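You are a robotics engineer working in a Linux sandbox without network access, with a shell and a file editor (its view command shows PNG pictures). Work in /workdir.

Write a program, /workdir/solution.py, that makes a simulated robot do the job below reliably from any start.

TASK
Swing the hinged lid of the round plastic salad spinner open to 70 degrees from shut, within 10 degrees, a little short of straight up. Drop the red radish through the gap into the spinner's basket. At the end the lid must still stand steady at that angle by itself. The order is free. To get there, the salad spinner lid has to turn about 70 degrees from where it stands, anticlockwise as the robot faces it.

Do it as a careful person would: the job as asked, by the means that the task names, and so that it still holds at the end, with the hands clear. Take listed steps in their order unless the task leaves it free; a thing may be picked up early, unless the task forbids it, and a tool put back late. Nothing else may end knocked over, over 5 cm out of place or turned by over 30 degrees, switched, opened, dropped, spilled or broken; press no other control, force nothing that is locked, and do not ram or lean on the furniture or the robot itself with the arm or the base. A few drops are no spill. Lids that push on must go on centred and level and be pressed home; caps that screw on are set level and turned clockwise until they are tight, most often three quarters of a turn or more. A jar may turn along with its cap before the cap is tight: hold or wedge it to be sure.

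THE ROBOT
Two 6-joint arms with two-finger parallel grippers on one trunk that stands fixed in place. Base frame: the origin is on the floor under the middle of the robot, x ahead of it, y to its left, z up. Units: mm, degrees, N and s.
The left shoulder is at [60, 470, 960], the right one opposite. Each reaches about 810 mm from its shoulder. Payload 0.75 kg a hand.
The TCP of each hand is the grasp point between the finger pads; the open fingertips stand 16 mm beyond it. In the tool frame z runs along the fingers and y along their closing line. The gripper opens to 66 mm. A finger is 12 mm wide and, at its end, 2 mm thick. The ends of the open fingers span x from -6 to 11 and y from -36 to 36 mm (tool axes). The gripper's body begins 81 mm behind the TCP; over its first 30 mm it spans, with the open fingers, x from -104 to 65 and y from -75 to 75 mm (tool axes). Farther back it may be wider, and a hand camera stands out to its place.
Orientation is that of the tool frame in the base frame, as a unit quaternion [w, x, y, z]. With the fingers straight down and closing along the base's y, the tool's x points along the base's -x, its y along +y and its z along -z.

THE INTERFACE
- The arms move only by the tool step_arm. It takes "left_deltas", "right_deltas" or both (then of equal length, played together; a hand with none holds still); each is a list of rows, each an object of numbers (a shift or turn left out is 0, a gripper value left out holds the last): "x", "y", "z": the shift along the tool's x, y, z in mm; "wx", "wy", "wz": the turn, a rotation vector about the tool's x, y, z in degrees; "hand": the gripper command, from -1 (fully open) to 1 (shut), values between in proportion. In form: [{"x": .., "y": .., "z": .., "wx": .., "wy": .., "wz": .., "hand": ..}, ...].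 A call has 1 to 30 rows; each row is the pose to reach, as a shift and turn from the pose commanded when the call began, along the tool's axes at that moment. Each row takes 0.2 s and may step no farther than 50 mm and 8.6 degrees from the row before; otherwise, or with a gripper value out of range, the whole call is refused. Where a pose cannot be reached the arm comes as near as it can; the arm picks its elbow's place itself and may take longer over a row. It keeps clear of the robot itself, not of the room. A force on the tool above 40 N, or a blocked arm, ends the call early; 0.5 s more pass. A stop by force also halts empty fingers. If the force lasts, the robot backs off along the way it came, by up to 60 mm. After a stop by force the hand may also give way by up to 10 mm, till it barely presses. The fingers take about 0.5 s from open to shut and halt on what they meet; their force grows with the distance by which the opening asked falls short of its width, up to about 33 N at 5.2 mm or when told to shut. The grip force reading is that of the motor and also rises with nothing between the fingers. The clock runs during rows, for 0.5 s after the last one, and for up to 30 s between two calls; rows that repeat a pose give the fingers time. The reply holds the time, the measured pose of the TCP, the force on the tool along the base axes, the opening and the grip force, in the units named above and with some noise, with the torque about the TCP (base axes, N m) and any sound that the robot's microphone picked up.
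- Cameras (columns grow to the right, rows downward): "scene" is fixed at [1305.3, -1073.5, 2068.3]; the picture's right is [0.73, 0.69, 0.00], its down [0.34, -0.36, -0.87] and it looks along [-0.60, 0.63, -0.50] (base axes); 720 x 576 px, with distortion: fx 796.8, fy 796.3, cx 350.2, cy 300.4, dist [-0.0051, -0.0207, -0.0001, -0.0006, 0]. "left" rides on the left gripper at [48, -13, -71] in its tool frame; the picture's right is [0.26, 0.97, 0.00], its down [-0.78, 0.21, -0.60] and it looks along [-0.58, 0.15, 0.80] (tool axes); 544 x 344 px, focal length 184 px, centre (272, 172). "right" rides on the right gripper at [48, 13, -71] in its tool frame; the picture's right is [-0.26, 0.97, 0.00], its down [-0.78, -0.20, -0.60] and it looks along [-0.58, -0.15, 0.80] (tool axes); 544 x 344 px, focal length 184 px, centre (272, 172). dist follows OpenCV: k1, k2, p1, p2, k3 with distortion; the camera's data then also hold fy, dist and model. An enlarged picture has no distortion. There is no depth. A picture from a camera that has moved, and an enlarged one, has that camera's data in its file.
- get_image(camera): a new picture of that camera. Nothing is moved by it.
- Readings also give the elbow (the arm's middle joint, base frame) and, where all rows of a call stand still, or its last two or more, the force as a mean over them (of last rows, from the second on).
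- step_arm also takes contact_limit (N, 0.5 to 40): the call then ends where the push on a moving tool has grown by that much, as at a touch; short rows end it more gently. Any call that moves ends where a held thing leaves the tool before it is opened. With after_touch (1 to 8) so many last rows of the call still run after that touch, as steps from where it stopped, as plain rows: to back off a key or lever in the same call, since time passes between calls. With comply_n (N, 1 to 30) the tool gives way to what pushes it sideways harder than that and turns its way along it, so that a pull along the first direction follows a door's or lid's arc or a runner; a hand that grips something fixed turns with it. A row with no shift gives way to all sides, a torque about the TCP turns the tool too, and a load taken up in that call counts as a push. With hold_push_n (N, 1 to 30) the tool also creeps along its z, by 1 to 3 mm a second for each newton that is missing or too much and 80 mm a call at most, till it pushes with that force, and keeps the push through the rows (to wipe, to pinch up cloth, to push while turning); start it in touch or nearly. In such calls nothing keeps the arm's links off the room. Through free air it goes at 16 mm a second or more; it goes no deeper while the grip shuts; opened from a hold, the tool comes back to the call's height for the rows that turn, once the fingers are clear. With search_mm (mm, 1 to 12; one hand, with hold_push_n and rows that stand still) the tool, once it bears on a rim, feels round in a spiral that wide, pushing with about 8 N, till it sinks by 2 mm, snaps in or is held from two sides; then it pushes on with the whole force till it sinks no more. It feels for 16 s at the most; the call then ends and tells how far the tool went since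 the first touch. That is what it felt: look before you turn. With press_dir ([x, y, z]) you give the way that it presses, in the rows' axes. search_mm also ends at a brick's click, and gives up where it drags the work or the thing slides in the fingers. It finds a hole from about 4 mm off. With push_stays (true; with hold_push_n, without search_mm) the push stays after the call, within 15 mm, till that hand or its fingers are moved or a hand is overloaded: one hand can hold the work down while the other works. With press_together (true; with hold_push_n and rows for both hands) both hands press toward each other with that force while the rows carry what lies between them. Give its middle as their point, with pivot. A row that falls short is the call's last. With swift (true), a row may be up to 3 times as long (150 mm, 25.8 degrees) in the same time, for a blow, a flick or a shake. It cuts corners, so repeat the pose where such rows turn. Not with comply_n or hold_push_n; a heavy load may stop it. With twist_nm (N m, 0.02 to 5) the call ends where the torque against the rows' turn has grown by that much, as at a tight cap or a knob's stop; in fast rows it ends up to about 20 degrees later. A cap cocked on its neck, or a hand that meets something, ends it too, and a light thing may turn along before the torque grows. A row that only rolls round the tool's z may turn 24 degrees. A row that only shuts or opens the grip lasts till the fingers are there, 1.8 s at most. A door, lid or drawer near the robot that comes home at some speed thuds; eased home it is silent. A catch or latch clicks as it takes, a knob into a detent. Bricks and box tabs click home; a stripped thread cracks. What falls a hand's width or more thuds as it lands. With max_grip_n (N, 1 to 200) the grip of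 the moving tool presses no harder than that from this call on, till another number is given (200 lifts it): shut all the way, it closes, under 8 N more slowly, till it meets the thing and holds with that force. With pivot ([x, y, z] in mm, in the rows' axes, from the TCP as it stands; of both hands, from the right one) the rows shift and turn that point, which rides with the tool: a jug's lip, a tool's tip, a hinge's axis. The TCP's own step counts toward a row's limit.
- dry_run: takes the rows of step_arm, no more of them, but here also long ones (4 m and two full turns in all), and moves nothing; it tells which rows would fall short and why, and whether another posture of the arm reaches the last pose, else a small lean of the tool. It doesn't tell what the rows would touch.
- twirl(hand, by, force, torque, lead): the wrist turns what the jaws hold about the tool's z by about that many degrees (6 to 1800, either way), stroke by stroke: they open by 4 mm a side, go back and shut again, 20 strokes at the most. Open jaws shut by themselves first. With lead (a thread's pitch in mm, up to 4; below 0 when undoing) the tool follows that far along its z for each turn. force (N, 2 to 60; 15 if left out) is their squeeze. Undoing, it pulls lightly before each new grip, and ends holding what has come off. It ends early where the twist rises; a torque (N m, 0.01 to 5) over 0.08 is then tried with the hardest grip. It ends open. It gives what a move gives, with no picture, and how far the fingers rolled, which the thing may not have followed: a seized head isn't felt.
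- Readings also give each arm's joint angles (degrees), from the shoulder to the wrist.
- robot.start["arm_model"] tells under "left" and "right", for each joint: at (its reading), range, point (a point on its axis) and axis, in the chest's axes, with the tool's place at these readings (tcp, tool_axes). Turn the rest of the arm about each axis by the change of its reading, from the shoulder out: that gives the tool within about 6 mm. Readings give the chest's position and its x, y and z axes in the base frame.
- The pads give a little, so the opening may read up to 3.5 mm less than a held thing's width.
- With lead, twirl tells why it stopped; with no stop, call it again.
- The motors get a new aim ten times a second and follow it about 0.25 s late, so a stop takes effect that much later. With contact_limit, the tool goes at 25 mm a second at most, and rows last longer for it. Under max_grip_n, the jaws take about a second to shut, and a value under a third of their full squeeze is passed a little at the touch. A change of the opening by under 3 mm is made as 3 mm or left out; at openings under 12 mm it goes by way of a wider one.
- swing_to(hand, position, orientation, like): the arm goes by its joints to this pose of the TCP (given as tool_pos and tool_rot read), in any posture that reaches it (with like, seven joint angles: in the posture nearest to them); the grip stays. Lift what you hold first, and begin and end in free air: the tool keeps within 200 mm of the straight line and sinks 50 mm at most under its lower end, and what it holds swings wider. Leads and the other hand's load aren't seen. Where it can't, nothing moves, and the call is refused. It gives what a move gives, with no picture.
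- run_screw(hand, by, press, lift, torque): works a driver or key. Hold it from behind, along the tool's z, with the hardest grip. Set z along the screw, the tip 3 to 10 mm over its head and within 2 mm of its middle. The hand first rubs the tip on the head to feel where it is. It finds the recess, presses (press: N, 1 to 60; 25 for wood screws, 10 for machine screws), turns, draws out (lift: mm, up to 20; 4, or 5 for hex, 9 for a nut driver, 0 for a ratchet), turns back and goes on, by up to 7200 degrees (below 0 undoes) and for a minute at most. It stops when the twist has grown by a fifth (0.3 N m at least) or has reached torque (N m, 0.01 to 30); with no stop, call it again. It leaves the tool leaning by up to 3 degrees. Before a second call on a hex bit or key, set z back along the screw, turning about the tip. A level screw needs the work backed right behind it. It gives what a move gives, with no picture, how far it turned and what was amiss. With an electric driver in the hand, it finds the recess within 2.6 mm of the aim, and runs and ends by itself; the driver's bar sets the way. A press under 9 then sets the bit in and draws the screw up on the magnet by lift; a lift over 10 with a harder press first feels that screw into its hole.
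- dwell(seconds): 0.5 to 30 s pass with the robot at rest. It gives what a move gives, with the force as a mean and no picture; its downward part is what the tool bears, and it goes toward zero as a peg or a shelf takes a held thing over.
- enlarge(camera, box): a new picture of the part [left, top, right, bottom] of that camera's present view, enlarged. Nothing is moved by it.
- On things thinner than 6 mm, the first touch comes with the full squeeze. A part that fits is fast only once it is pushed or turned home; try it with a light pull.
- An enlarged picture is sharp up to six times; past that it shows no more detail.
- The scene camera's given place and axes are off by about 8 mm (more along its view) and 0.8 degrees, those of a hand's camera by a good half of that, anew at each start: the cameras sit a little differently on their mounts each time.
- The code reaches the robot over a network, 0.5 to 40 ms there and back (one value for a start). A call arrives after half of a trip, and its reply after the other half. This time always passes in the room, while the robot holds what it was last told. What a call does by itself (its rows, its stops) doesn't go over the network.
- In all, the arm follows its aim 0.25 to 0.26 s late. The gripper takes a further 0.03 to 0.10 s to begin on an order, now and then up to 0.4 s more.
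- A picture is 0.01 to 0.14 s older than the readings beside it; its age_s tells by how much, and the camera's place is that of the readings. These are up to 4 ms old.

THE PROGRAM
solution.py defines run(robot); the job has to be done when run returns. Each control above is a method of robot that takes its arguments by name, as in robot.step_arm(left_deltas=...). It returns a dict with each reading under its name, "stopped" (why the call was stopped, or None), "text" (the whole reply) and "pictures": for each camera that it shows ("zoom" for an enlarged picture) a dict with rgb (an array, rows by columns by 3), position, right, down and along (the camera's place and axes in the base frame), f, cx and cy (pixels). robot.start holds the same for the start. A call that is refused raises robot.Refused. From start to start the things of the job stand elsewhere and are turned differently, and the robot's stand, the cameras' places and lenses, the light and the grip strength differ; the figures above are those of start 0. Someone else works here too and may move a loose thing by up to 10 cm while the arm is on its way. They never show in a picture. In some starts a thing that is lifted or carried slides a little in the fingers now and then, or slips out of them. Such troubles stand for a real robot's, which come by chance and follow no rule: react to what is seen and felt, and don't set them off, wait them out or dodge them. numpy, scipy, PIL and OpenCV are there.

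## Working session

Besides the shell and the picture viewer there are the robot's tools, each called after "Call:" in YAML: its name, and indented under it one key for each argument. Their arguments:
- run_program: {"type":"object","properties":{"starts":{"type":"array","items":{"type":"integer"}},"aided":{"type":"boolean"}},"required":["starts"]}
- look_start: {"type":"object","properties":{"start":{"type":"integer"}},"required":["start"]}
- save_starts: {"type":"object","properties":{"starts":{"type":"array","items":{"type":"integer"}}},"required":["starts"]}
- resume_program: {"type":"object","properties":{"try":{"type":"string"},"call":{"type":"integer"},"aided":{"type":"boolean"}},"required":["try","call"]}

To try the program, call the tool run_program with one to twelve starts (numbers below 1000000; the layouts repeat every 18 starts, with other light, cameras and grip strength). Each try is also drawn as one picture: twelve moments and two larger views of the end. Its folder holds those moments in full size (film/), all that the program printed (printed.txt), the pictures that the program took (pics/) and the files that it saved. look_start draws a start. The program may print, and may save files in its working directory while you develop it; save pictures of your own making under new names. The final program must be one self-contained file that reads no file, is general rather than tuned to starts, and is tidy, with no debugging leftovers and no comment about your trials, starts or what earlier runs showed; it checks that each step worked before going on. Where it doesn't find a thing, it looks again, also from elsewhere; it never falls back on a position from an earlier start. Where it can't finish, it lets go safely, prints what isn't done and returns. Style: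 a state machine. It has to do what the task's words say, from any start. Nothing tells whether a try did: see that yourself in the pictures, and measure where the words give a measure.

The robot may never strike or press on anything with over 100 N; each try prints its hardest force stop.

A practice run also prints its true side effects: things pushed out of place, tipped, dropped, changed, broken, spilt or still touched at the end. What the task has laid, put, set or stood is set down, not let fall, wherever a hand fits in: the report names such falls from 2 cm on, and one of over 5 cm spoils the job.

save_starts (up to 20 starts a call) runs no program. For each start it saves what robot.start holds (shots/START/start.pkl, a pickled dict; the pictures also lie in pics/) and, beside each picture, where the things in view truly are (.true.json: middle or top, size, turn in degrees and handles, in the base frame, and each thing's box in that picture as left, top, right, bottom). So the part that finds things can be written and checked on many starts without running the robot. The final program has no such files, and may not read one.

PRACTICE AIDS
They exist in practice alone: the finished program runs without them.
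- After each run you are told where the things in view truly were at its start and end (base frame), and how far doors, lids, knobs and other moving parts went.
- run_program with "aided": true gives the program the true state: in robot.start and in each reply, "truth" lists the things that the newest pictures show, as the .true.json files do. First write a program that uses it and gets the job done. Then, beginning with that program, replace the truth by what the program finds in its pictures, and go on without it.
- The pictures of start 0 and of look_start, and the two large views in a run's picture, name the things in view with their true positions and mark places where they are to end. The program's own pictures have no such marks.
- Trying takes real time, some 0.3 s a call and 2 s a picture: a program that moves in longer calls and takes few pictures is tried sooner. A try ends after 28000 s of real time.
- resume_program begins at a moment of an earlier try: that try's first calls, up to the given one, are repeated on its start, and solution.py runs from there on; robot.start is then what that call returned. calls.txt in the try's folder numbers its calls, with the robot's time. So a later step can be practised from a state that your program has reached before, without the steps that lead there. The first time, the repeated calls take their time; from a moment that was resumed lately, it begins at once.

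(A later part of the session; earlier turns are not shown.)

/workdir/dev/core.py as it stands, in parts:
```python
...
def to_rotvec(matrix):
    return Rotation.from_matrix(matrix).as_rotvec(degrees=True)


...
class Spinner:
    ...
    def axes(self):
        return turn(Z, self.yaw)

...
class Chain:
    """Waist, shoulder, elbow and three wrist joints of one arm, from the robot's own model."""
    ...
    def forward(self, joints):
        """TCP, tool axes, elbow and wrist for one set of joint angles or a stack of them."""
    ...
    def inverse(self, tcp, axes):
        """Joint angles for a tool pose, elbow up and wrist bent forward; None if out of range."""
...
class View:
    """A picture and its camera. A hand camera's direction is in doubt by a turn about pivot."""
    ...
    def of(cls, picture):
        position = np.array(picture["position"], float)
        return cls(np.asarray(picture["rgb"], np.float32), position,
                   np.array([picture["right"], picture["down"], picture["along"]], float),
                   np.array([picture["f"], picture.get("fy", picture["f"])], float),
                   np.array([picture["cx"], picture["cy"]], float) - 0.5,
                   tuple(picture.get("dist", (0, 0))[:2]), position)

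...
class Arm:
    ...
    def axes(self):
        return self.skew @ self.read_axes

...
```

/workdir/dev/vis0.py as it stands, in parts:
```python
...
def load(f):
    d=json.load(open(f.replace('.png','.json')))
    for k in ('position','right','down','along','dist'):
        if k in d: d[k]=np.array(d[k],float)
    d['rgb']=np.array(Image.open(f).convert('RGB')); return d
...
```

View /workdir/runs/009_start0/film.png

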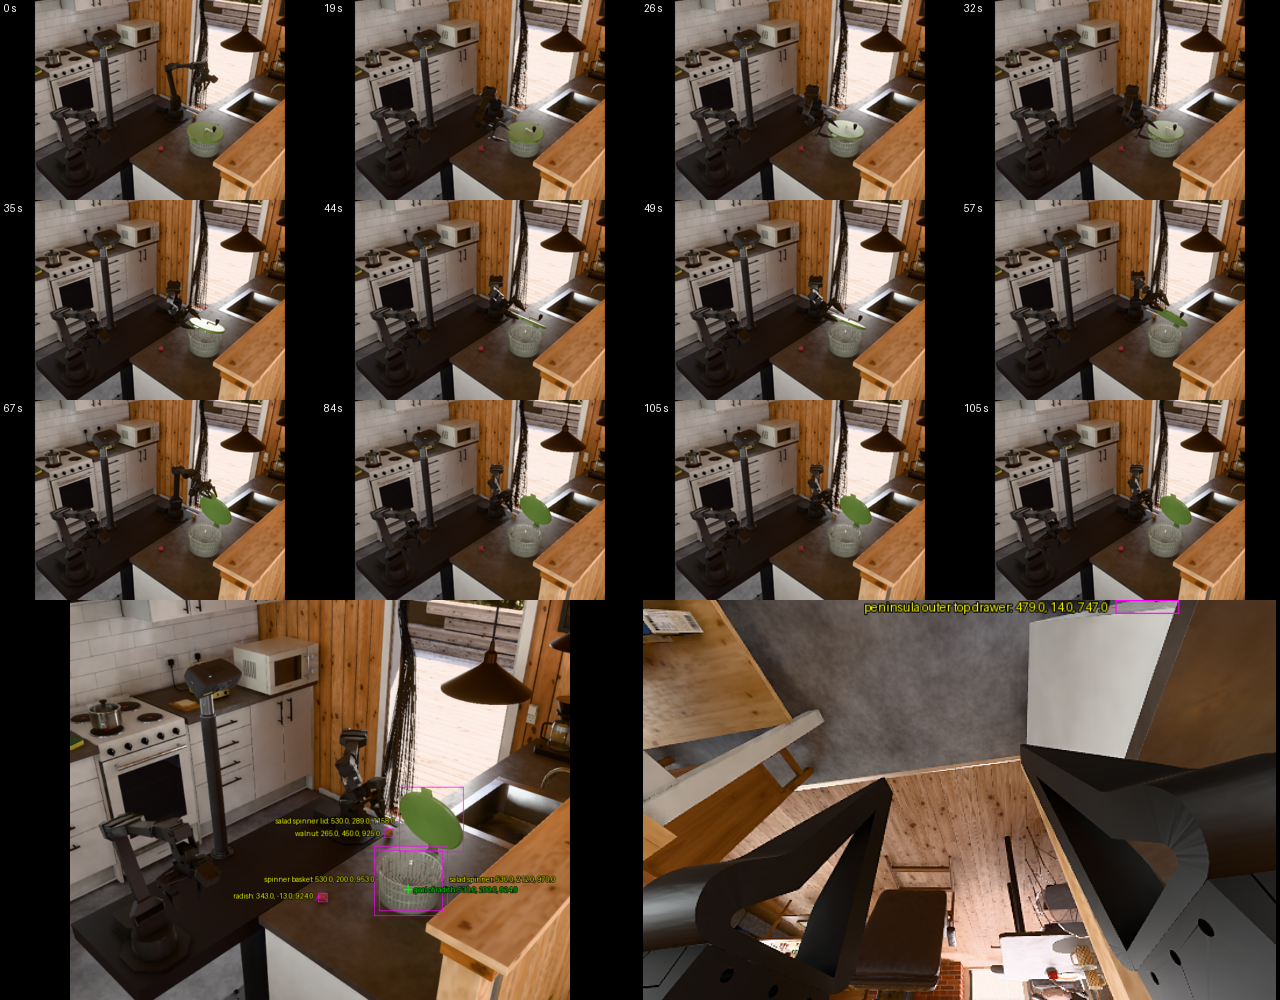

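View /workdir/runs/009_start16/film.png

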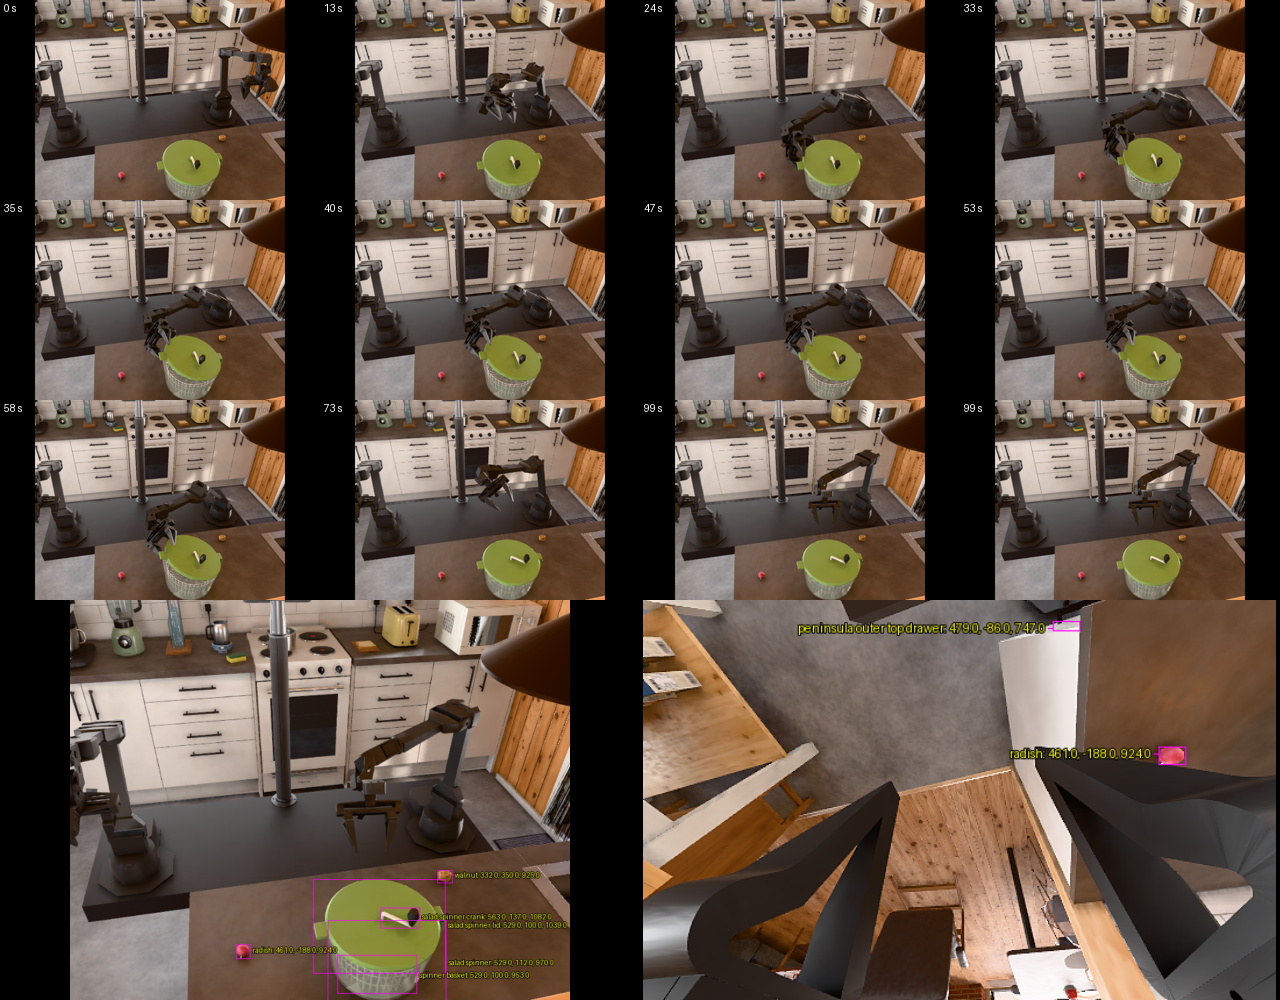

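```bash
cd /workdir && head -12 runs/009_start16/printed.txt; ls runs/009_start16/pics runs/009_start0/pics | grep png | tr '\n' ' '; cat dev/mont.py; ls runs/009_start16/film
```

```text
   cam in tool [ 48.1 -12.9 -71.3]
scene [532.5  77.8 915.3] 0.6 -0.0 turn [ 0.   0.2 -0.4] match 0.98 mount [-3.6 -2.2  3.6]
   cam in tool [ 48.2 -13.3 -71.1]
hand [530.5  98.  913.7] 0.4 -0.0 turn [-1.1  1.9  2. ] match 0.95 mount [-3.6 -1.7  3.8]
hook [  10.   95. -105.    9.   15.]
   cam in tool [ 48.4 -12.7 -71.2]
pre [523.1  94.4 914.9] 0.2 -0.0 turn [-1.  -1.  -0.7] match 0.95 mount [-3.9 -1.9  4.6]
   cam in tool [ 48.3 -12.7 -71.4]
pre2 [522.8  93.9 915.1] 0.2 -0.0 turn [ 0.1 -0.   0.2] match 0.98 mount [-3.9 -1.9  5.1]
in [ 0.1 -0.   0.8] None
   cam in tool [ 48.1 -13.  -71. ]
8 err [ 1.5 -2.8 -8.4] None
000_left.png 000_right.png 000_scene.png 002_left.png 006_left.png 010_left.png 012_left.png 015_scene.png 016_left.png 020_scene.png 022_scene.png 023_left.png 026_scene.png 028_scene.png 029_left.png 032_scene.png 034_scene.png 035_left.png 038_scene.png 040_scene.png 041_left.png 044_scene.png 046_left.png 050_left.png 053_left.png 054_zoom.png 057_scene.png 000_left.png 000_right.png 000_scene.png 003_left.png 008_left.png 010_left.png 013_left.png 015_scene.png 016_left.png 020_scene.png 022_scene.png 023_left.png 027_scene.png 029_scene.png 030_left.png 033_scene.png 035_scene.png 036_left.png 039_scene.png 041_scene.png 042_left.png 046_scene.png 050_left.png 054_left.png 057_left.png 058_zoom.png 061_scene.png import sys
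from PIL import Image, ImageDraw
def mont(fs,out,cols=3,scale=1.0,label=True):
    ims=[Image.open(f).convert('RGB') for f in fs]
    ims=[i.resize((int(i.width*scale),int(i.height*scale)),Image.LANCZOS) for i in ims]
    w=max(i.width for i in ims);h=max(i.height for i in ims)
    W=Image.new('RGB',(w*cols,h*((len(ims)+cols-1)//cols)))
    for k,i in enumerate(ims):
        if label: ImageDraw.Draw(i).text((3,3),'/'.join(fs[k].split('/')[-3:]).replace('/pics',''),fill=(255,255,0))
        W.paste(i,(w*(k%cols),h*(k//cols)))
    W.save(out)
if __name__=='__main__':
    mont(sys.argv[4:],sys.argv[1],int(sys.argv[2]),float(sys.argv[3]))
00_0s.png
01_13s.png
02_24s.png
03_33s.png
04_35s.png
05_40s.png
06_47s.png
07_53s.png
08_58s.png
09_73s.png
10_99s.png
11_99s.png
```

```bash
cd /workdir && P=runs/009_start16/pics; Q=runs/009_start0/pics; python dev/mont.py v/a.png 3 0.9 $P/010_left.png $P/012_left.png $P/016_left.png $P/023_left.png $P/029_left.png $P/046_left.png $Q/013_left.png $Q/023_left.png $Q/042_left.png
python - <<'E'
from PIL import Image
import sys
sys.path.insert(0,'/workdir/dev')
fs=['02_24s','03_33s','04_35s','06_47s']
W=Image.new('RGB',(1400,1100))
for k,f in enumerate(fs):
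    i=Image.open(f'/workdir/runs/009_start16/film/{f}.png').convert('RGB'); s=i.width/720
    W.paste(i.crop((int(260*s),int(270*s),int(610*s),int(576*s))).resize((630,550),Image.LANCZOS),(700*(k%2),550*(k//2)))
W.save('/workdir/v/b.png')
E
```

```text
Traceback (most recent call last):
  File "/workdir/dev/mont.py", line 13, in <module>
    mont(sys.argv[4:],sys.argv[1],int(sys.argv[2]),float(sys.argv[3]))
    ~~~~^^^^^^^^^^^^^^^^^^^^^^^^^^^^^^^^^^^^^^^^^^^^^^^^^^^^^^^^^^^^^^
  File "/workdir/dev/mont.py", line 4, in mont
    ims=[Image.open(f).convert('RGB') for f in fs]
         ~~~~~~~~~~^^^
FileNotFoundError: [Errno 2] No such file or directory: 'runs/009_start16/pics/012_left.png'
```

View /workdir/v/a.png

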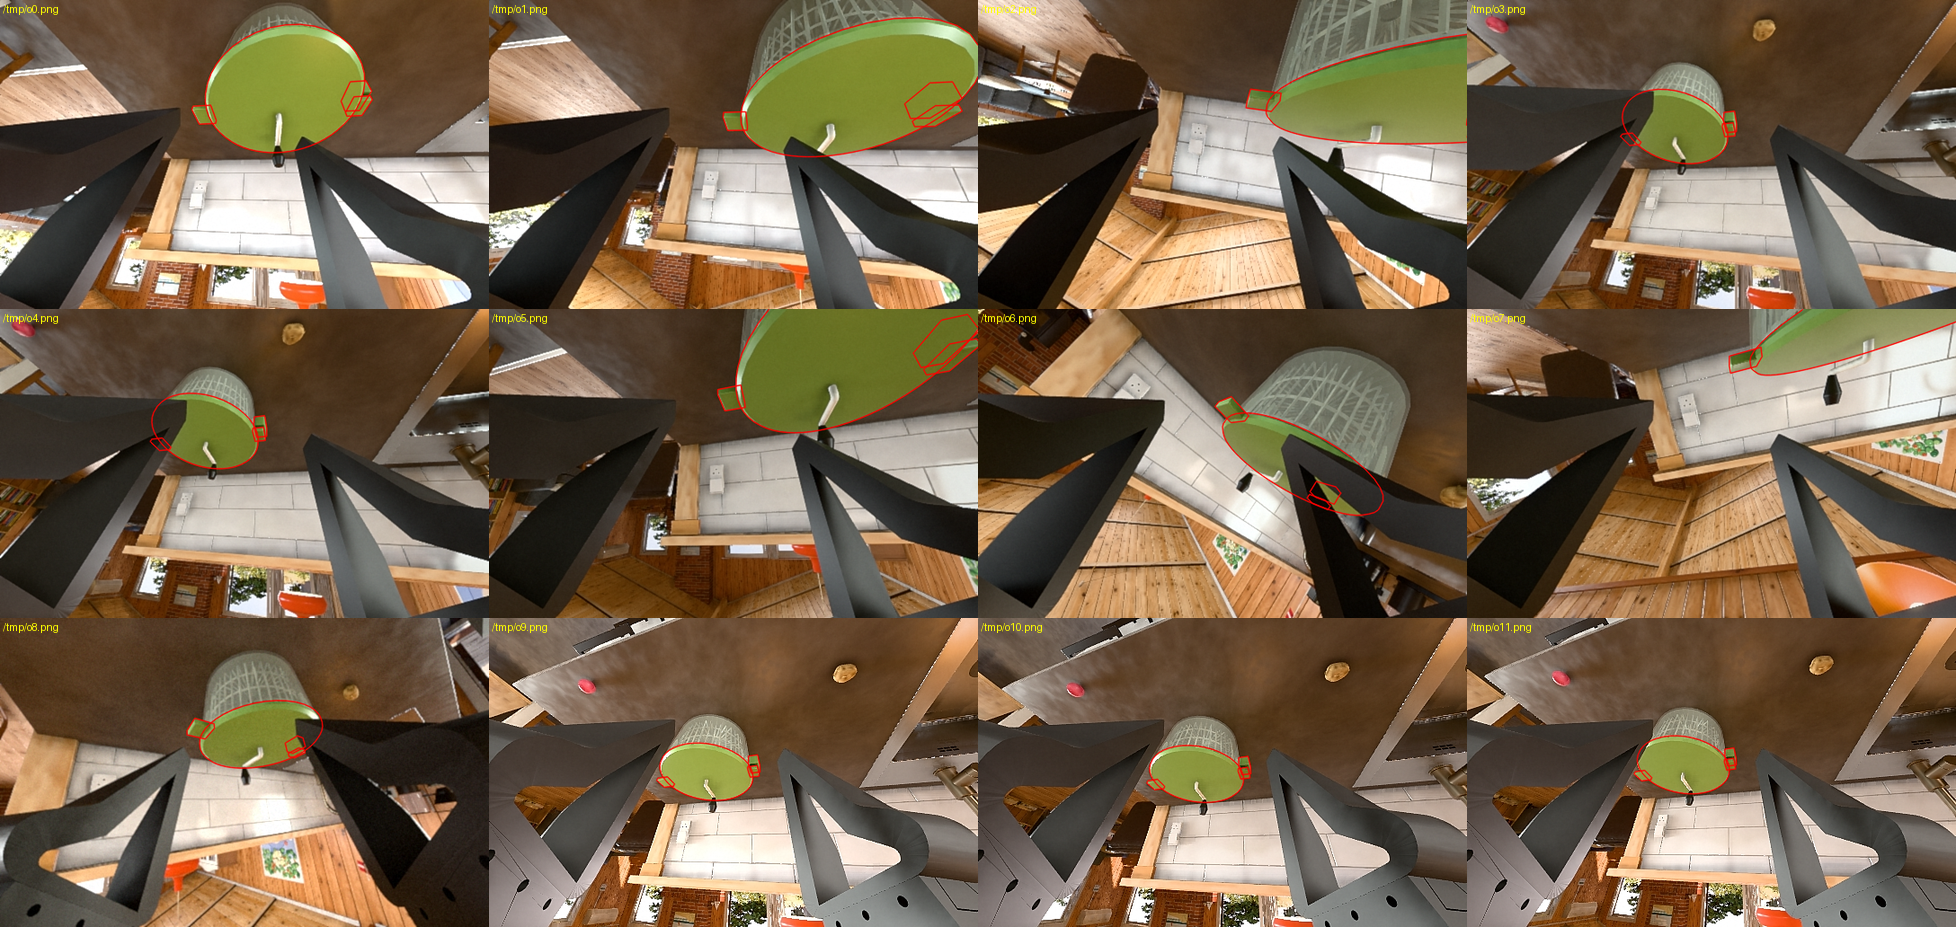

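View /workdir/v/b.png

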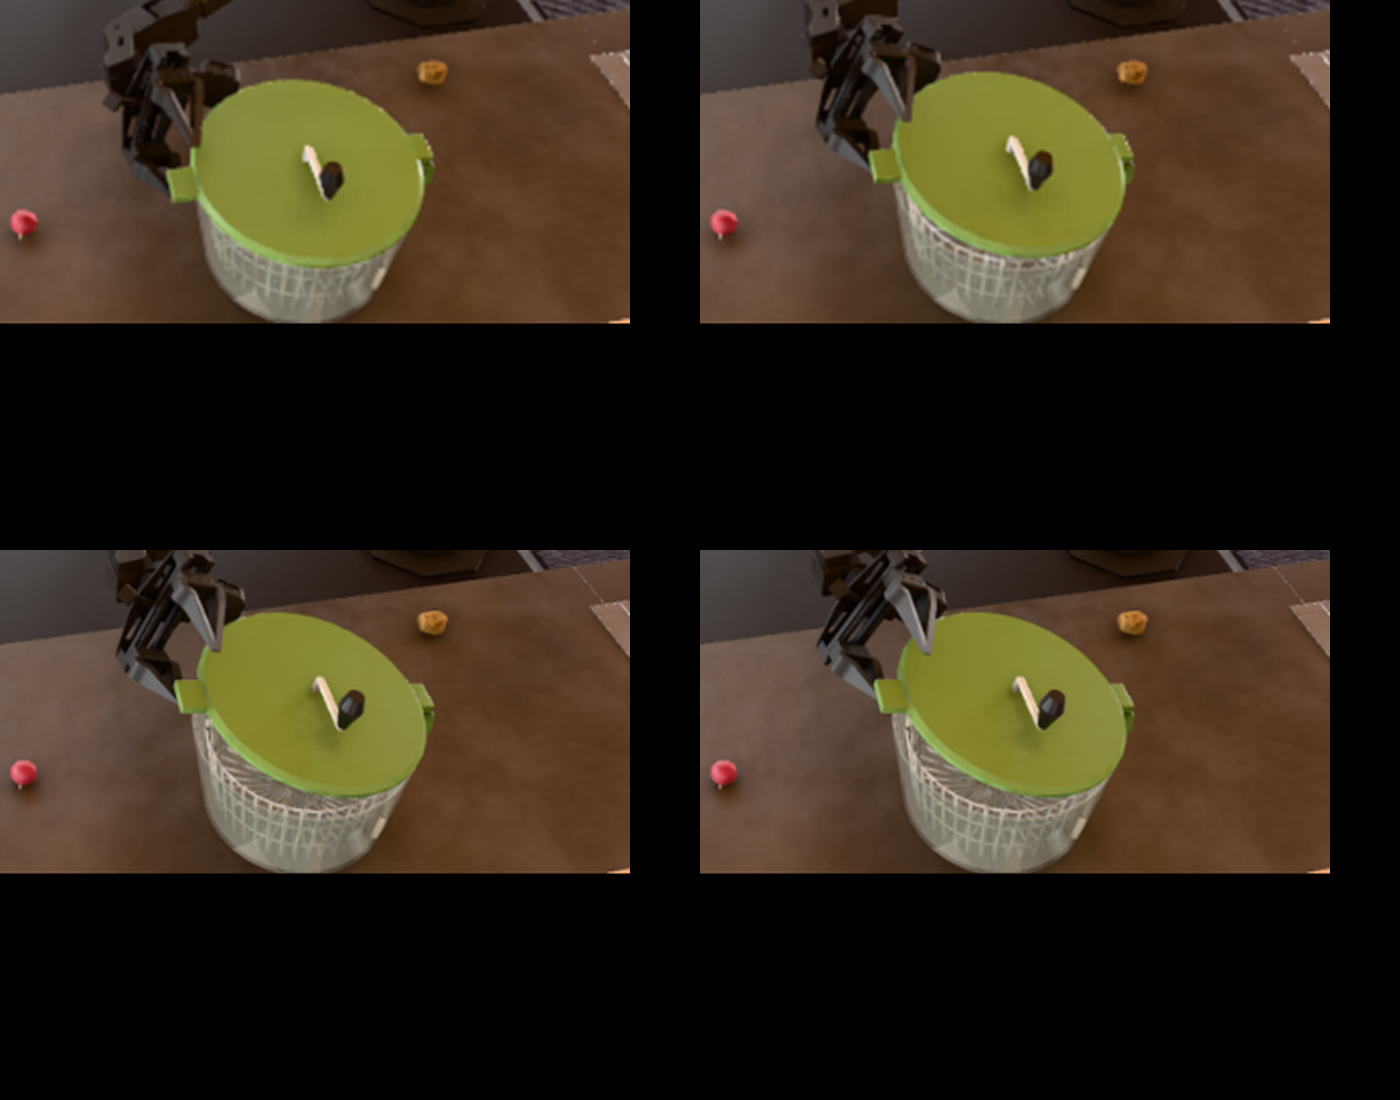

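```bash
cd /workdir && P=runs/009_start16/pics; Q=runs/009_start0/pics; python dev/mont.py v/a.png 3 0.9 $P/010_left.png $P/013_left.png $P/016_left.png $P/023_left.png $P/030_left.png $P/042_left.png $Q/012_left.png $Q/023_left.png $Q/041_left.png; cat runs/009_start16/calls.txt | head -32 | tr '\n' ';'; cat $P/013_left.json; echo; cat $P/016_left.json; echo; cat $P/023_left.json;  echo; cat $P/030_left.json
```

```text
1 5.4 s step_arm;2 5.4 s get_image;3 13.2 s step_arm;4 18.6 s step_arm;5 18.6 s get_image;6 21.0 s step_arm;7 21.1 s get_image;8 23.6 s step_arm;9 23.6 s get_image;10 27.1 s step_arm;11 27.1 s get_image;12 27.1 s get_image;13 29.1 s step_arm;14 32.6 s dwell;15 32.6 s get_image;16 34.6 s step_arm;17 34.6 s get_image;18 34.6 s get_image;19 36.1 s step_arm;20 39.7 s dwell;21 39.7 s get_image;22 40.9 s step_arm;23 40.9 s get_image;24 40.9 s get_image;25 42.1 s step_arm;26 45.6 s dwell;27 45.6 s get_image;28 46.7 s step_arm;29 46.7 s get_image;30 46.8 s get_image;31 48.0 s step_arm;32 51.5 s dwell;{"position": [439.2, -84.9, 1071.9], "right": [0.1646, -0.4453, -0.8801], "down": [-0.651, 0.6213, -0.4361], "along": [0.741, 0.6447, -0.1877], "f": 183.7, "cx": 272.0, "cy": 172.0, "age_s": 0.029}
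{"position": [440.8, -79.4, 1116.9], "right": [0.1535, -0.5525, -0.8193], "down": [-0.6566, 0.5625, -0.5024], "along": [0.7384, 0.6151, -0.2765], "f": 183.7, "cx": 272.0, "cy": 172.0, "age_s": 0.024}
{"position": [439.8, -68.6, 1149.0], "right": [0.156, -0.642, -0.7506], "down": [-0.6482, 0.507, -0.5682], "along": [0.7453, 0.5752, -0.3371], "f": 183.7, "cx": 272.0, "cy": 172.0, "age_s": 0.018}
{"position": [440.0, -62.7, 1153.2], "right": [0.143, -0.6924, -0.7072], "down": [-0.6608, 0.4652, -0.5891], "along": [0.7368, 0.5516, -0.391], "f": 183.7, "cx": 272.0, "cy": 172.0, "age_s": 0.019}
```

View /workdir/v/a.png

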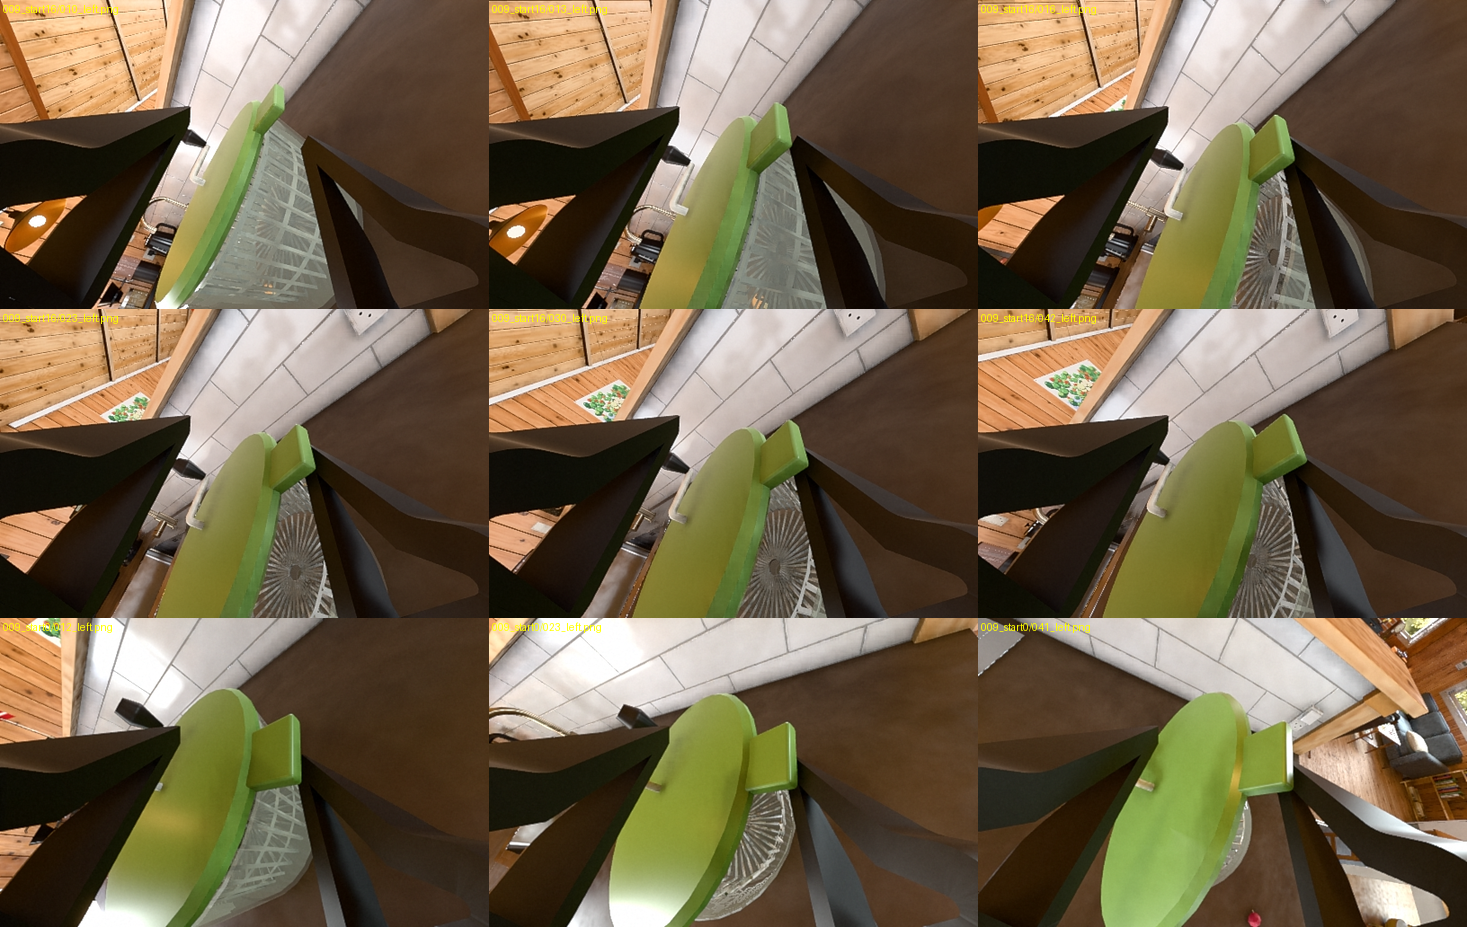

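```bash
cd /workdir/dev && cat > t1.py <<'E'
from core import *
import pickle,json,glob
np.set_printoptions(suppress=True,precision=1,linewidth=160)
for s in (16,0):
    st=pickle.load(open(f'/workdir/shots/{s}/start.pkl','rb'))
    ch=Chain(st,'left'); ch.low[2]=0
    w,x,y,z=st['left_tool_rot']; R0=Rotation.from_quat([x,y,z,w]).as_matrix(); p0=np.array(st['left_tool_pos'])
    v=View.of(st['pictures']['left']); cp=(v.position-p0)@R0; cA=v.axes@R0
    for f in sorted(glob.glob(f'/workdir/runs/009_start{s}/pics/*left.json'))[1:]:
        d=json.load(open(f)); A=np.array([d['right'],d['down'],d['along']]); R=Rotation.from_matrix(A.T@cA).as_matrix(); p=d['position']-R@cp
        q=ch.inverse(p,R)
        print(s,f[-13:],p,q, ch.forward(q)[2:] if q is not None else '')
print(ch.low,ch.high)
E
python t1.py; cat fric3.py; ls ../runs/006_start1
```

```text
16 003_left.json [ 405.9  134.5 1192. ] [ 50.2   7.4  61.8 -15.   79.7  23.8] (array([ 122.5,  395. , 1250. ]), array([ 302.1,  179.6, 1356.7]))
16 008_left.json [ 440.3  -45.8 1067.1] [  71.3   54.4   44.2  -99.    81.1 -156. ] (array([ 149.2,  206. , 1086.3]), array([ 244.3,  -75.1, 1041.3]))
16 010_left.json [ 466.8  -37.1 1052.3] [  68.6   55.9   43.5  -98.3   78.9 -156.1] (array([ 162.7,  207.6, 1079.2]), array([ 270.7,  -68.1, 1030.6]))
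16 013_left.json [ 505.2  -30.4 1056.6] [  64.8   58.5   37.5  -98.3   74.3 -159.1] (array([ 182. ,  210.2, 1065.9]), array([ 308.9,  -60. , 1034.5]))
16 016_left.json [ 506.6  -27.4 1094.1] [  64.7   57.6   30.9  -94.3   73.8 -160.4] (array([ 181.8,  212. , 1070.6]), array([ 310. ,  -59.2, 1078.3]))
16 023_left.json [ 506.2  -19.9 1121.1] [  64.4   54.7   31.1  -92.9   73.5 -156.9] (array([ 180.4,  218. , 1085. ]), array([ 309.5,  -52. , 1107.2]))
16 030_left.json [ 505.7  -15.9 1120.6] [  64.4   53.4   32.4  -91.1   73.9 -153.6] (array([ 179.5,  220.7, 1091. ]), array([ 308.8,  -49.2, 1113. ]))
16 036_left.json [ 505.9  -13.1 1118.9] [  64.2   52.    34.4  -89.3   73.6 -151.3] (array([ 178.6,  224.1, 1098.1]), array([ 308.8,  -45.6, 1117.4]))
16 042_left.json [ 506.7  -10.  1118.4] [  64.    50.4   36.6  -88.1   73.  -148.2] (array([ 178. ,  228.1, 1105.6]), array([ 309.4,  -41.1, 1121.6]))
16 050_left.json [ 413.4  118.9 1307.3] [  67.4   12.1   60.8  -79.3   77.5 -118. ] (array([ 106.4,  358.2, 1241. ]), array([ 216.5,   93.4, 1329.3]))
16 054_left.json [ 339.2  102.1 1193.9] [ 76.7  19.6  63.9 -72.5 101.4  83.8] (array([  96.1,  317.6, 1222.8]), array([ 164.8,   27.5, 1256.8]))
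16 057_left.json [ 351.   118.8 1092.4] [ 67.3   0.4  97.2 -48.8  62.2  71.5] (array([  83.8,  413.1, 1259.7]), array([ 198.6,  138.7, 1220.1]))
0 002_left.json [ 393.7  234.9 1187.5] [ 42.8  -8.1  81.4 -16.3  75.9  27.1] (array([  72.5,  458.6, 1265.4]), array([ 283.2,  263.2, 1351.5]))
0 006_left.json [ 449.7   45.5 1084.5] [  66.7   44.9   41.9  -71.9   93.7 -151.4] (array([ 160.8,  236.8, 1130.5]), array([ 279.3,  -38.3, 1147.1]))
0 010_left.json [ 484.    75.2 1055.9] [  62.1   40.5   55.5  -72.1   85.6 -143.9] (array([ 172.6,  257.9, 1149.6]), array([ 312.3,   -5.7, 1118.4]))
0 012_left.json [ 519.8   92.5 1043.6] [  57.9   42.1   55.1  -72.9   81.8 -143.6] (array([ 190.5,  262.1, 1142.6]), array([ 348.5,    9.8, 1104.9]))
0 016_left.json [ 517.6   96.8 1084.1] [  57.3   38.    52.5  -68.4   81.4 -144.2] (array([ 185.3,  274.9, 1159.7]), array([ 347.1,   22.4, 1157.1]))
0 023_left.json [ 518.3  112.9 1136.5] [  55.3   31.4   51.5  -62.3   78.9 -142.3] (array([ 178.1,  299.5, 1185. ]), array([ 347.4,   54.7, 1222.1]))
0 029_left.json [ 516.6  146.1 1187.7] [  51.5   22.3   53.8  -53.5   75.1 -138.9] (array([ 165.5,  337.9, 1215. ]), array([ 346.9,  110. , 1286.8]))
0 035_left.json [ 516.6  194.1 1231.7] [  45.1   11.9   59.8  -43.8   68.1 -135.2] (array([ 145.1,  384.9, 1241.3]), array([ 346.2,  183.3, 1335.5]))
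0 041_left.json [ 517.1  274.5 1268.7] [  31.4   -0.8   69.4  -25.2   56.8 -134.6] (array([ 107.6,  441.1, 1260.8]), array([ 346.1,  295.4, 1369.9]))
0 046_left.json [ 438.7  260.5 1325.3] [  42.2   -6.1   63.6  -31.7   71.1 -131.4] (array([  80.3,  451.8, 1264.7]), array([ 267.5,  281.8, 1426.1]))
0 050_left.json [ 369.7  185.7 1190.4] [ 67.7  13.6  70.5 -67.8 105.7  89.7] (array([ 109.1,  351. , 1237.5]), array([ 222.5,   75. , 1268. ]))
0 053_left.json [ 379.   206.8 1120.1] [ 53.3  -6.3  93.9 -31.7  69.9  61.8] (array([  76. ,  448.7, 1264.7]), array([ 255. ,  208.3, 1276.8]))
[-169.  -98.    0. -169.   18. -169.] [169.  64. 172. 169. 120. 169.]
from kin import *
import pickle
from scipy.optimize import least_squares
np.set_printoptions(suppress=True,precision=2,linewidth=160)
for s in (1,5,12):
    D=pickle.load(open(f'/workdir/runs/006_start{s}/log.pkl','rb'))
    for sd in ('left','right'):
        ch=Chain(D['start'],sd); seq=[];prev=ch.at
        for e in D['log']:
            if e['side']!=sd: continue
            q=np.delete(e['r'][sd+'_joint angles'],2); p,R,A,P=ch.fk(q)
            seq.append((prev,np.array(e['qs']),q,np.hypot(*(P[4]-P[1])[:2])/500)); prev=q
        out=[]
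        for j in (0,1,2,4):
            def res(v):
                r=[]
                for q0,qs,q,g in seq:
                    x=q0[j]; g_=g-1 if j==1 else 0
                    for c in qs[:,j]: x=np.clip(x,c+v[0]+v[2]*g_,c+v[1]+v[3]*g_)
                    r.append(x-q[j])
                return np.r_[r,v[2:]*.01]
            f=least_squares(res,[-.3,1 if j!=1 else 2,0,0],loss='soft_l1',f_scale=.2); out.append(f'{f.x if j==1 else f.x[:2]}({np.std(f.fun):.2f})')
            if j==1 and s==5 and sd=='left':
                for (q0,qs,q,g),r in zip(seq,f.fun):
                    if q[1]-q0[1]<-.3: print('   ',len(qs),round(g,2),(q-q0)[:3],round(q[1]-qs[-1,1],2),round(r,2))
        print(s,sd,*out)
calls.txt
film
film.png
log.pkl
pics
printed.txt
solution.py
```

```bash
cd /workdir/dev && cat > t2.py <<'E'
from core import *
import pickle,json,glob
np.set_printoptions(suppress=True,precision=2,linewidth=180)
def jac(ch,q):
    p,R=ch.forward(q)[:2]; P,RR=ch.forward(q+np.eye(6)*0.01)[:2]
    return np.c_[(P-p)/1000,np.radians(to_rotvec(RR@R.T))].T/np.radians(0.01)
for s in (1,5):
    D=pickle.load(open(f'/workdir/runs/006_start{s}/log.pkl','rb'))
    ch=Chain(D['start'],'left'); prev=ch.home
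    for e in D['log']:
        if e['side']!='left': continue
        q=np.delete(e['r']['left_joint angles'],2); W=np.r_[e['r']['left_contact_force'],e['r']['left_moment']]
        J=jac(ch,q); tau=J.T@W
        if s==5: print(q[1:3],'lag',(q-e['qs'][-1]),'tau',tau,'F',round(np.linalg.norm(W[:3])))
        prev=q
for q in ([64.7,57.6,30.9,-94.3,73.8,-160.4],[64.7,57.6,40,-94.3,73.8,-160.4],[57.3,38,52.5,-68.4,81.4,-144.2]):
    J=jac(ch,np.array(q)); print(q); print(np.linalg.inv(J.T)[:3].round(1))
E
python t2.py
```

```text
[-13.3  73.3] lag [ 0.17 -0.62  1.06 -0.42  0.19  0.46] tau [-0.49  1.23  4.2  -0.21  2.88  0.03] F 14
[-13.1  73.5] lag [ 0.51 -0.55 -0.05 -0.58  0.37  0.1 ] tau [-0.22 -1.85 -2.13 -0.14 -0.23 -0.07] F 8
[-12.2  72. ] lag [ 0.62 -0.65  1.03 -0.44 -0.5   0.4 ] tau [0.4  0.76 4.22 0.25 2.61 0.05] F 17
[-10.3  66.1] lag [ 0.18 -0.56  0.86 -0.26 -0.11  0.04] tau [-0.66  1.37  4.48 -0.25  2.61 -0.08] F 18
[-12.3  72.3] lag [ 0.33  1.12 -0.66 -0.76  0.46  0.49] tau [-0.25 -0.7  -4.32 -0.33 -2.63  0.03] F 18
[-12.4  72.9] lag [ 0.72  0.96 -0.41 -0.59  0.36  0.63] tau [ 0.05 -0.59 -4.11 -0.12 -2.53  0.08] F 17
[-12.4  71.4] lag [ 0.15  0.64  0.55 -0.13 -0.2   0.12] tau [-0.41  2.13  2.91 -0.13  0.72 -0.02] F 10
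[-12.3  71.3] lag [ 0.25 -0.4   0.38 -0.5   0.15 -0.19] tau [0.2  0.83 2.62 0.11 1.92 0.05] F 9
[-12.3  72.1] lag [ 0.19  0.57 -0.49 -0.51 -0.17  0.2 ] tau [-0.21 -0.98 -3.02 -0.17 -2.09  0.03] F 10
[-9.3 66.3] lag [ 0.63 -0.71  1.21 -0.47 -0.72  0.6 ] tau [-0.21  1.47  4.43  0.18  2.51  0.01] F 18
[-9.7 66.6] lag [ 1.    1.36 -0.68 -0.89  0.1   0.65] tau [ 0.43 -0.42 -3.85  0.19 -3.17  0.08] F 15
[-11.8  75.2] lag [ 0.2   1.3  -0.52 -0.47  0.66 -0.02] tau [ 0.01 -0.59 -4.34 -0.16 -2.72 -0.05] F 17
[-12.8  74.4] lag [ 0.34  0.86  0.73 -0.42 -0.31  0.02] tau [ 0.28  2.81  2.34  0.17 -0.13  0.03] F 9
[-12.8  74.2] lag [ 0.19  1.01  0.47 -0.26 -0.19  0.13] tau [-0.09  2.33  1.4   0.04 -0.51 -0.05] F 6
[-12.8  74.2] lag [ 0.58  0.39  0.56 -0.59  0.24  0.22] tau [-0.31  2.04  2.73 -0.18  1.24 -0.04] F 7
[-14.8  75.4] lag [ 0.72  0.93 -0.23 -0.27  0.37  0.49] tau [ 0.73 -0.8  -4.47  0.32 -2.68  0.02] F 17
[-14.1  75.1] lag [ 0.55 -0.82  0.99 -1.01 -0.28  0.33] tau [-0.28  1.34  4.58 -0.02  2.44 -0.03] F 17
[-14.6  75.7] lag [ 0.6   0.79 -0.15 -0.65  0.32  0.12] tau [ 0.47 -0.44 -4.17  0.18 -2.6   0.07] F 17
[-12.6  71.5] lag [ 0.2  -0.59  0.87 -0.3  -0.28  0.23] tau [-0.63  1.75  4.84 -0.24  2.58  0.03] F 18
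[-12.5  74.1] lag [ 0.62  0.44 -0.46 -0.38  0.4   0.27] tau [ 0.76 -1.1  -3.73  0.4  -2.03 -0.  ] F 14
[-11.8  70.4] lag [ 0.23 -0.5   0.84 -0.4  -0.55  0.19] tau [-0.47  1.69  4.81 -0.07  2.57 -0.02] F 18
[40.7 31.6] lag [ 0.19 -0.6   2.07 -0.2  -0.34 -0.19] tau [-4.22  2.03  4.21  0.26  5.16 -0.02] F 27
[41.3 31.5] lag [ 0.5   1.3  -0.25 -0.59  0.66 -0.08] tau [ 2.54 -1.98 -3.03 -0.24 -3.22 -0.03] F 18
[37.1 41.6] lag [ 0.13  2.51 -0.11 -0.91  0.31  0.08] tau [ 4.61 -0.21 -4.45 -0.25 -5.75 -0.07] F 31
[36.3 40.1] lag [ 0.26  2.5   0.46 -0.34 -0.27  0.11] tau [0.49 4.26 2.46 1.27 0.09 0.04] F 8
[40.6 31.3] lag [ 0.26  0.61 -0.23 -0.33  0.58 -0.33] tau [-3.52  1.53  4.23  0.13  5.75  0.02] F 28
[41.  32.3] lag [-0.2   0.79  0.84 -0.05 -0.56 -0.11] tau [-0.72  1.1   1.05  0.34  0.73  0.01] F 5
[40.8 31.5] lag [ 0.37  0.53  0.3  -0.65 -0.14  0.15] tau [-2.88  1.21  3.1   0.06  3.96  0.01] F 22
[41.9 27.9] lag [ 0.23  1.17 -1.3  -0.62  0.81 -0.58] tau [-1.27 -0.41  1.   -0.27  2.2  -0.04] F 11
[37.8 52.9] lag [-0.06  2.74 -0.71  0.13  0.37  0.08] tau [ 4.45  2.1  -2.92 -0.35 -4.94  0.05] F 28
[37.5 53.6] lag [ 0.01  2.55 -0.49 -0.13 -0.08 -0.43] tau [ 3.77  1.28 -2.76 -0.46 -4.51  0.03] F 23
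[37.4 51.7] lag [ 0.16  0.39  0.27  0.05 -0.28 -0.19] tau [-3.73 -0.2   3.35  1.    4.17  0.06] F 24
[37.5 49. ] lag [ 0.06  2.41 -0.23 -0.53  0.13 -0.06] tau [-2.05  2.78  2.74  0.85  1.43 -0.  ] F 10
[32.5 59.2] lag [ 0.31  2.55 -0.35 -0.23  0.62 -0.33] tau [ 4.23  1.21 -3.61 -0.71 -4.57 -0.02] F 26
[35.7 53.8] lag [ 0.2   0.37  0.08  0.13  0.16 -0.72] tau [-3.52 -0.39  3.38  0.99  4.25  0.  ] F 24
[38.7 47. ] lag [ 0.27  0.48  0.14 -0.51  0.2   0.15] tau [-4.39 -0.49  3.29  0.54  4.8  -0.03] F 27
[37.7 52.6] lag [ 0.29  2.94 -0.94  0.13  0.5  -0.55] tau [ 5.2   1.55 -3.3  -0.46 -5.11  0.04] F 29
[37.5 51.9] lag [-0.08  1.89  0.95 -0.81 -0.49  0.49] tau [-1.46  3.25  2.64  0.96  0.8   0.01] F 8
[22.6 49.9] lag [ 0.4   2.07  0.5  -1.02 -0.38 -0.06] tau [0.3  3.98 3.09 0.18 0.85 0.03] F 9
[27.2 64.7] lag [ 0.47  0.48 -1.16 -1.    0.94  0.18] tau [ 0.21 -2.76 -2.46 -0.02 -0.66  0.02] F 7
[27.2 65.6] lag [ 0.33  0.55 -0.64 -0.6   0.66  0.31] tau [ 0.56 -2.82 -2.98  0.18 -1.04  0.  ] F 8
[27.2 65.3] lag [-0.1   1.85  0.02 -0.35  0.19 -0.  ] tau [-0.66  3.73  3.95  0.05  1.5   0.07] F 11
[29.3 61. ] lag [ 0.25  0.15  0.46 -0.66  0.05 -0.06] tau [-0.3   2.8   6.35 -0.07  4.22 -0.04] F 22
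[31.9 60.6] lag [-0.16  0.06  0.1  -0.52  0.39 -0.09] tau [-0.23 -0.48  1.4  -0.    1.71 -0.01] F 7
[29.5 64.6] lag [ 0.3   2.94 -1.4  -1.12  1.05  0.5 ] tau [ 0.5  -1.29 -5.99  0.01 -4.36  0.02] F 24
[29.4 65. ] lag [ 0.13  2.41 -0.76 -0.49  0.6   0.  ] tau [ 0.21 -1.09 -5.06  0.09 -3.61  0.1 ] F 20
[29.1 65.1] lag [ 0.25  2.48 -0.56 -0.87  0.    0.01] tau [ 0.7  -0.5  -5.62  0.11 -4.7  -0.04] F 23
[28.7 67.1] lag [ 0.3   2.68 -1.07 -1.08  0.74  0.57] tau [ 0.41 -1.25 -6.25  0.12 -4.47  0.01] F 25
[29.3 64.5] lag [ 0.17  0.19  0.11 -0.87  0.47  0.62] tau [0.24 2.03 5.65 0.03 3.99 0.04] F 20
[29.2 65.4] lag [-0.17  2.65 -0.74 -0.36  0.13 -0.1 ] tau [ 0.15 -0.91 -5.69 -0.01 -4.66  0.  ] F 22
[-20.7  85.2] lag [ 0.9   0.34  0.98 -0.39 -0.44  0.73] tau [ 0.06  1.91  1.84  0.05 -0.41  0.04] F 8
[64.7, 57.6, 30.9, -94.3, 73.8, -160.4]
[[-1.5  4.1 -8.1  1.1 -1.8 -4. ]
 [-0.7 -8.8 17.1 -2.4 -0.1  8.7]
 [-0.   0.3 -3.8  1.  -0.3 -3.7]]
[64.7, 57.6, 40, -94.3, 73.8, -160.4]
[[-1.6  2.9 -5.6  0.6 -1.7 -2.7]
 [-0.7 -6.1 11.9 -1.8 -0.3  6.1]
 [-0.  -0.9 -1.6  0.7 -0.2 -2.6]]
[57.3, 38, 52.5, -68.4, 81.4, -144.2]
[[-1.6  2.7 -4.7  0.4 -0.7 -2.5]
 [-1.  -4.2  7.4 -0.4 -2.1  2.7]
 [ 0.  -0.  -3.3  0.5  1.2 -3.1]]
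```

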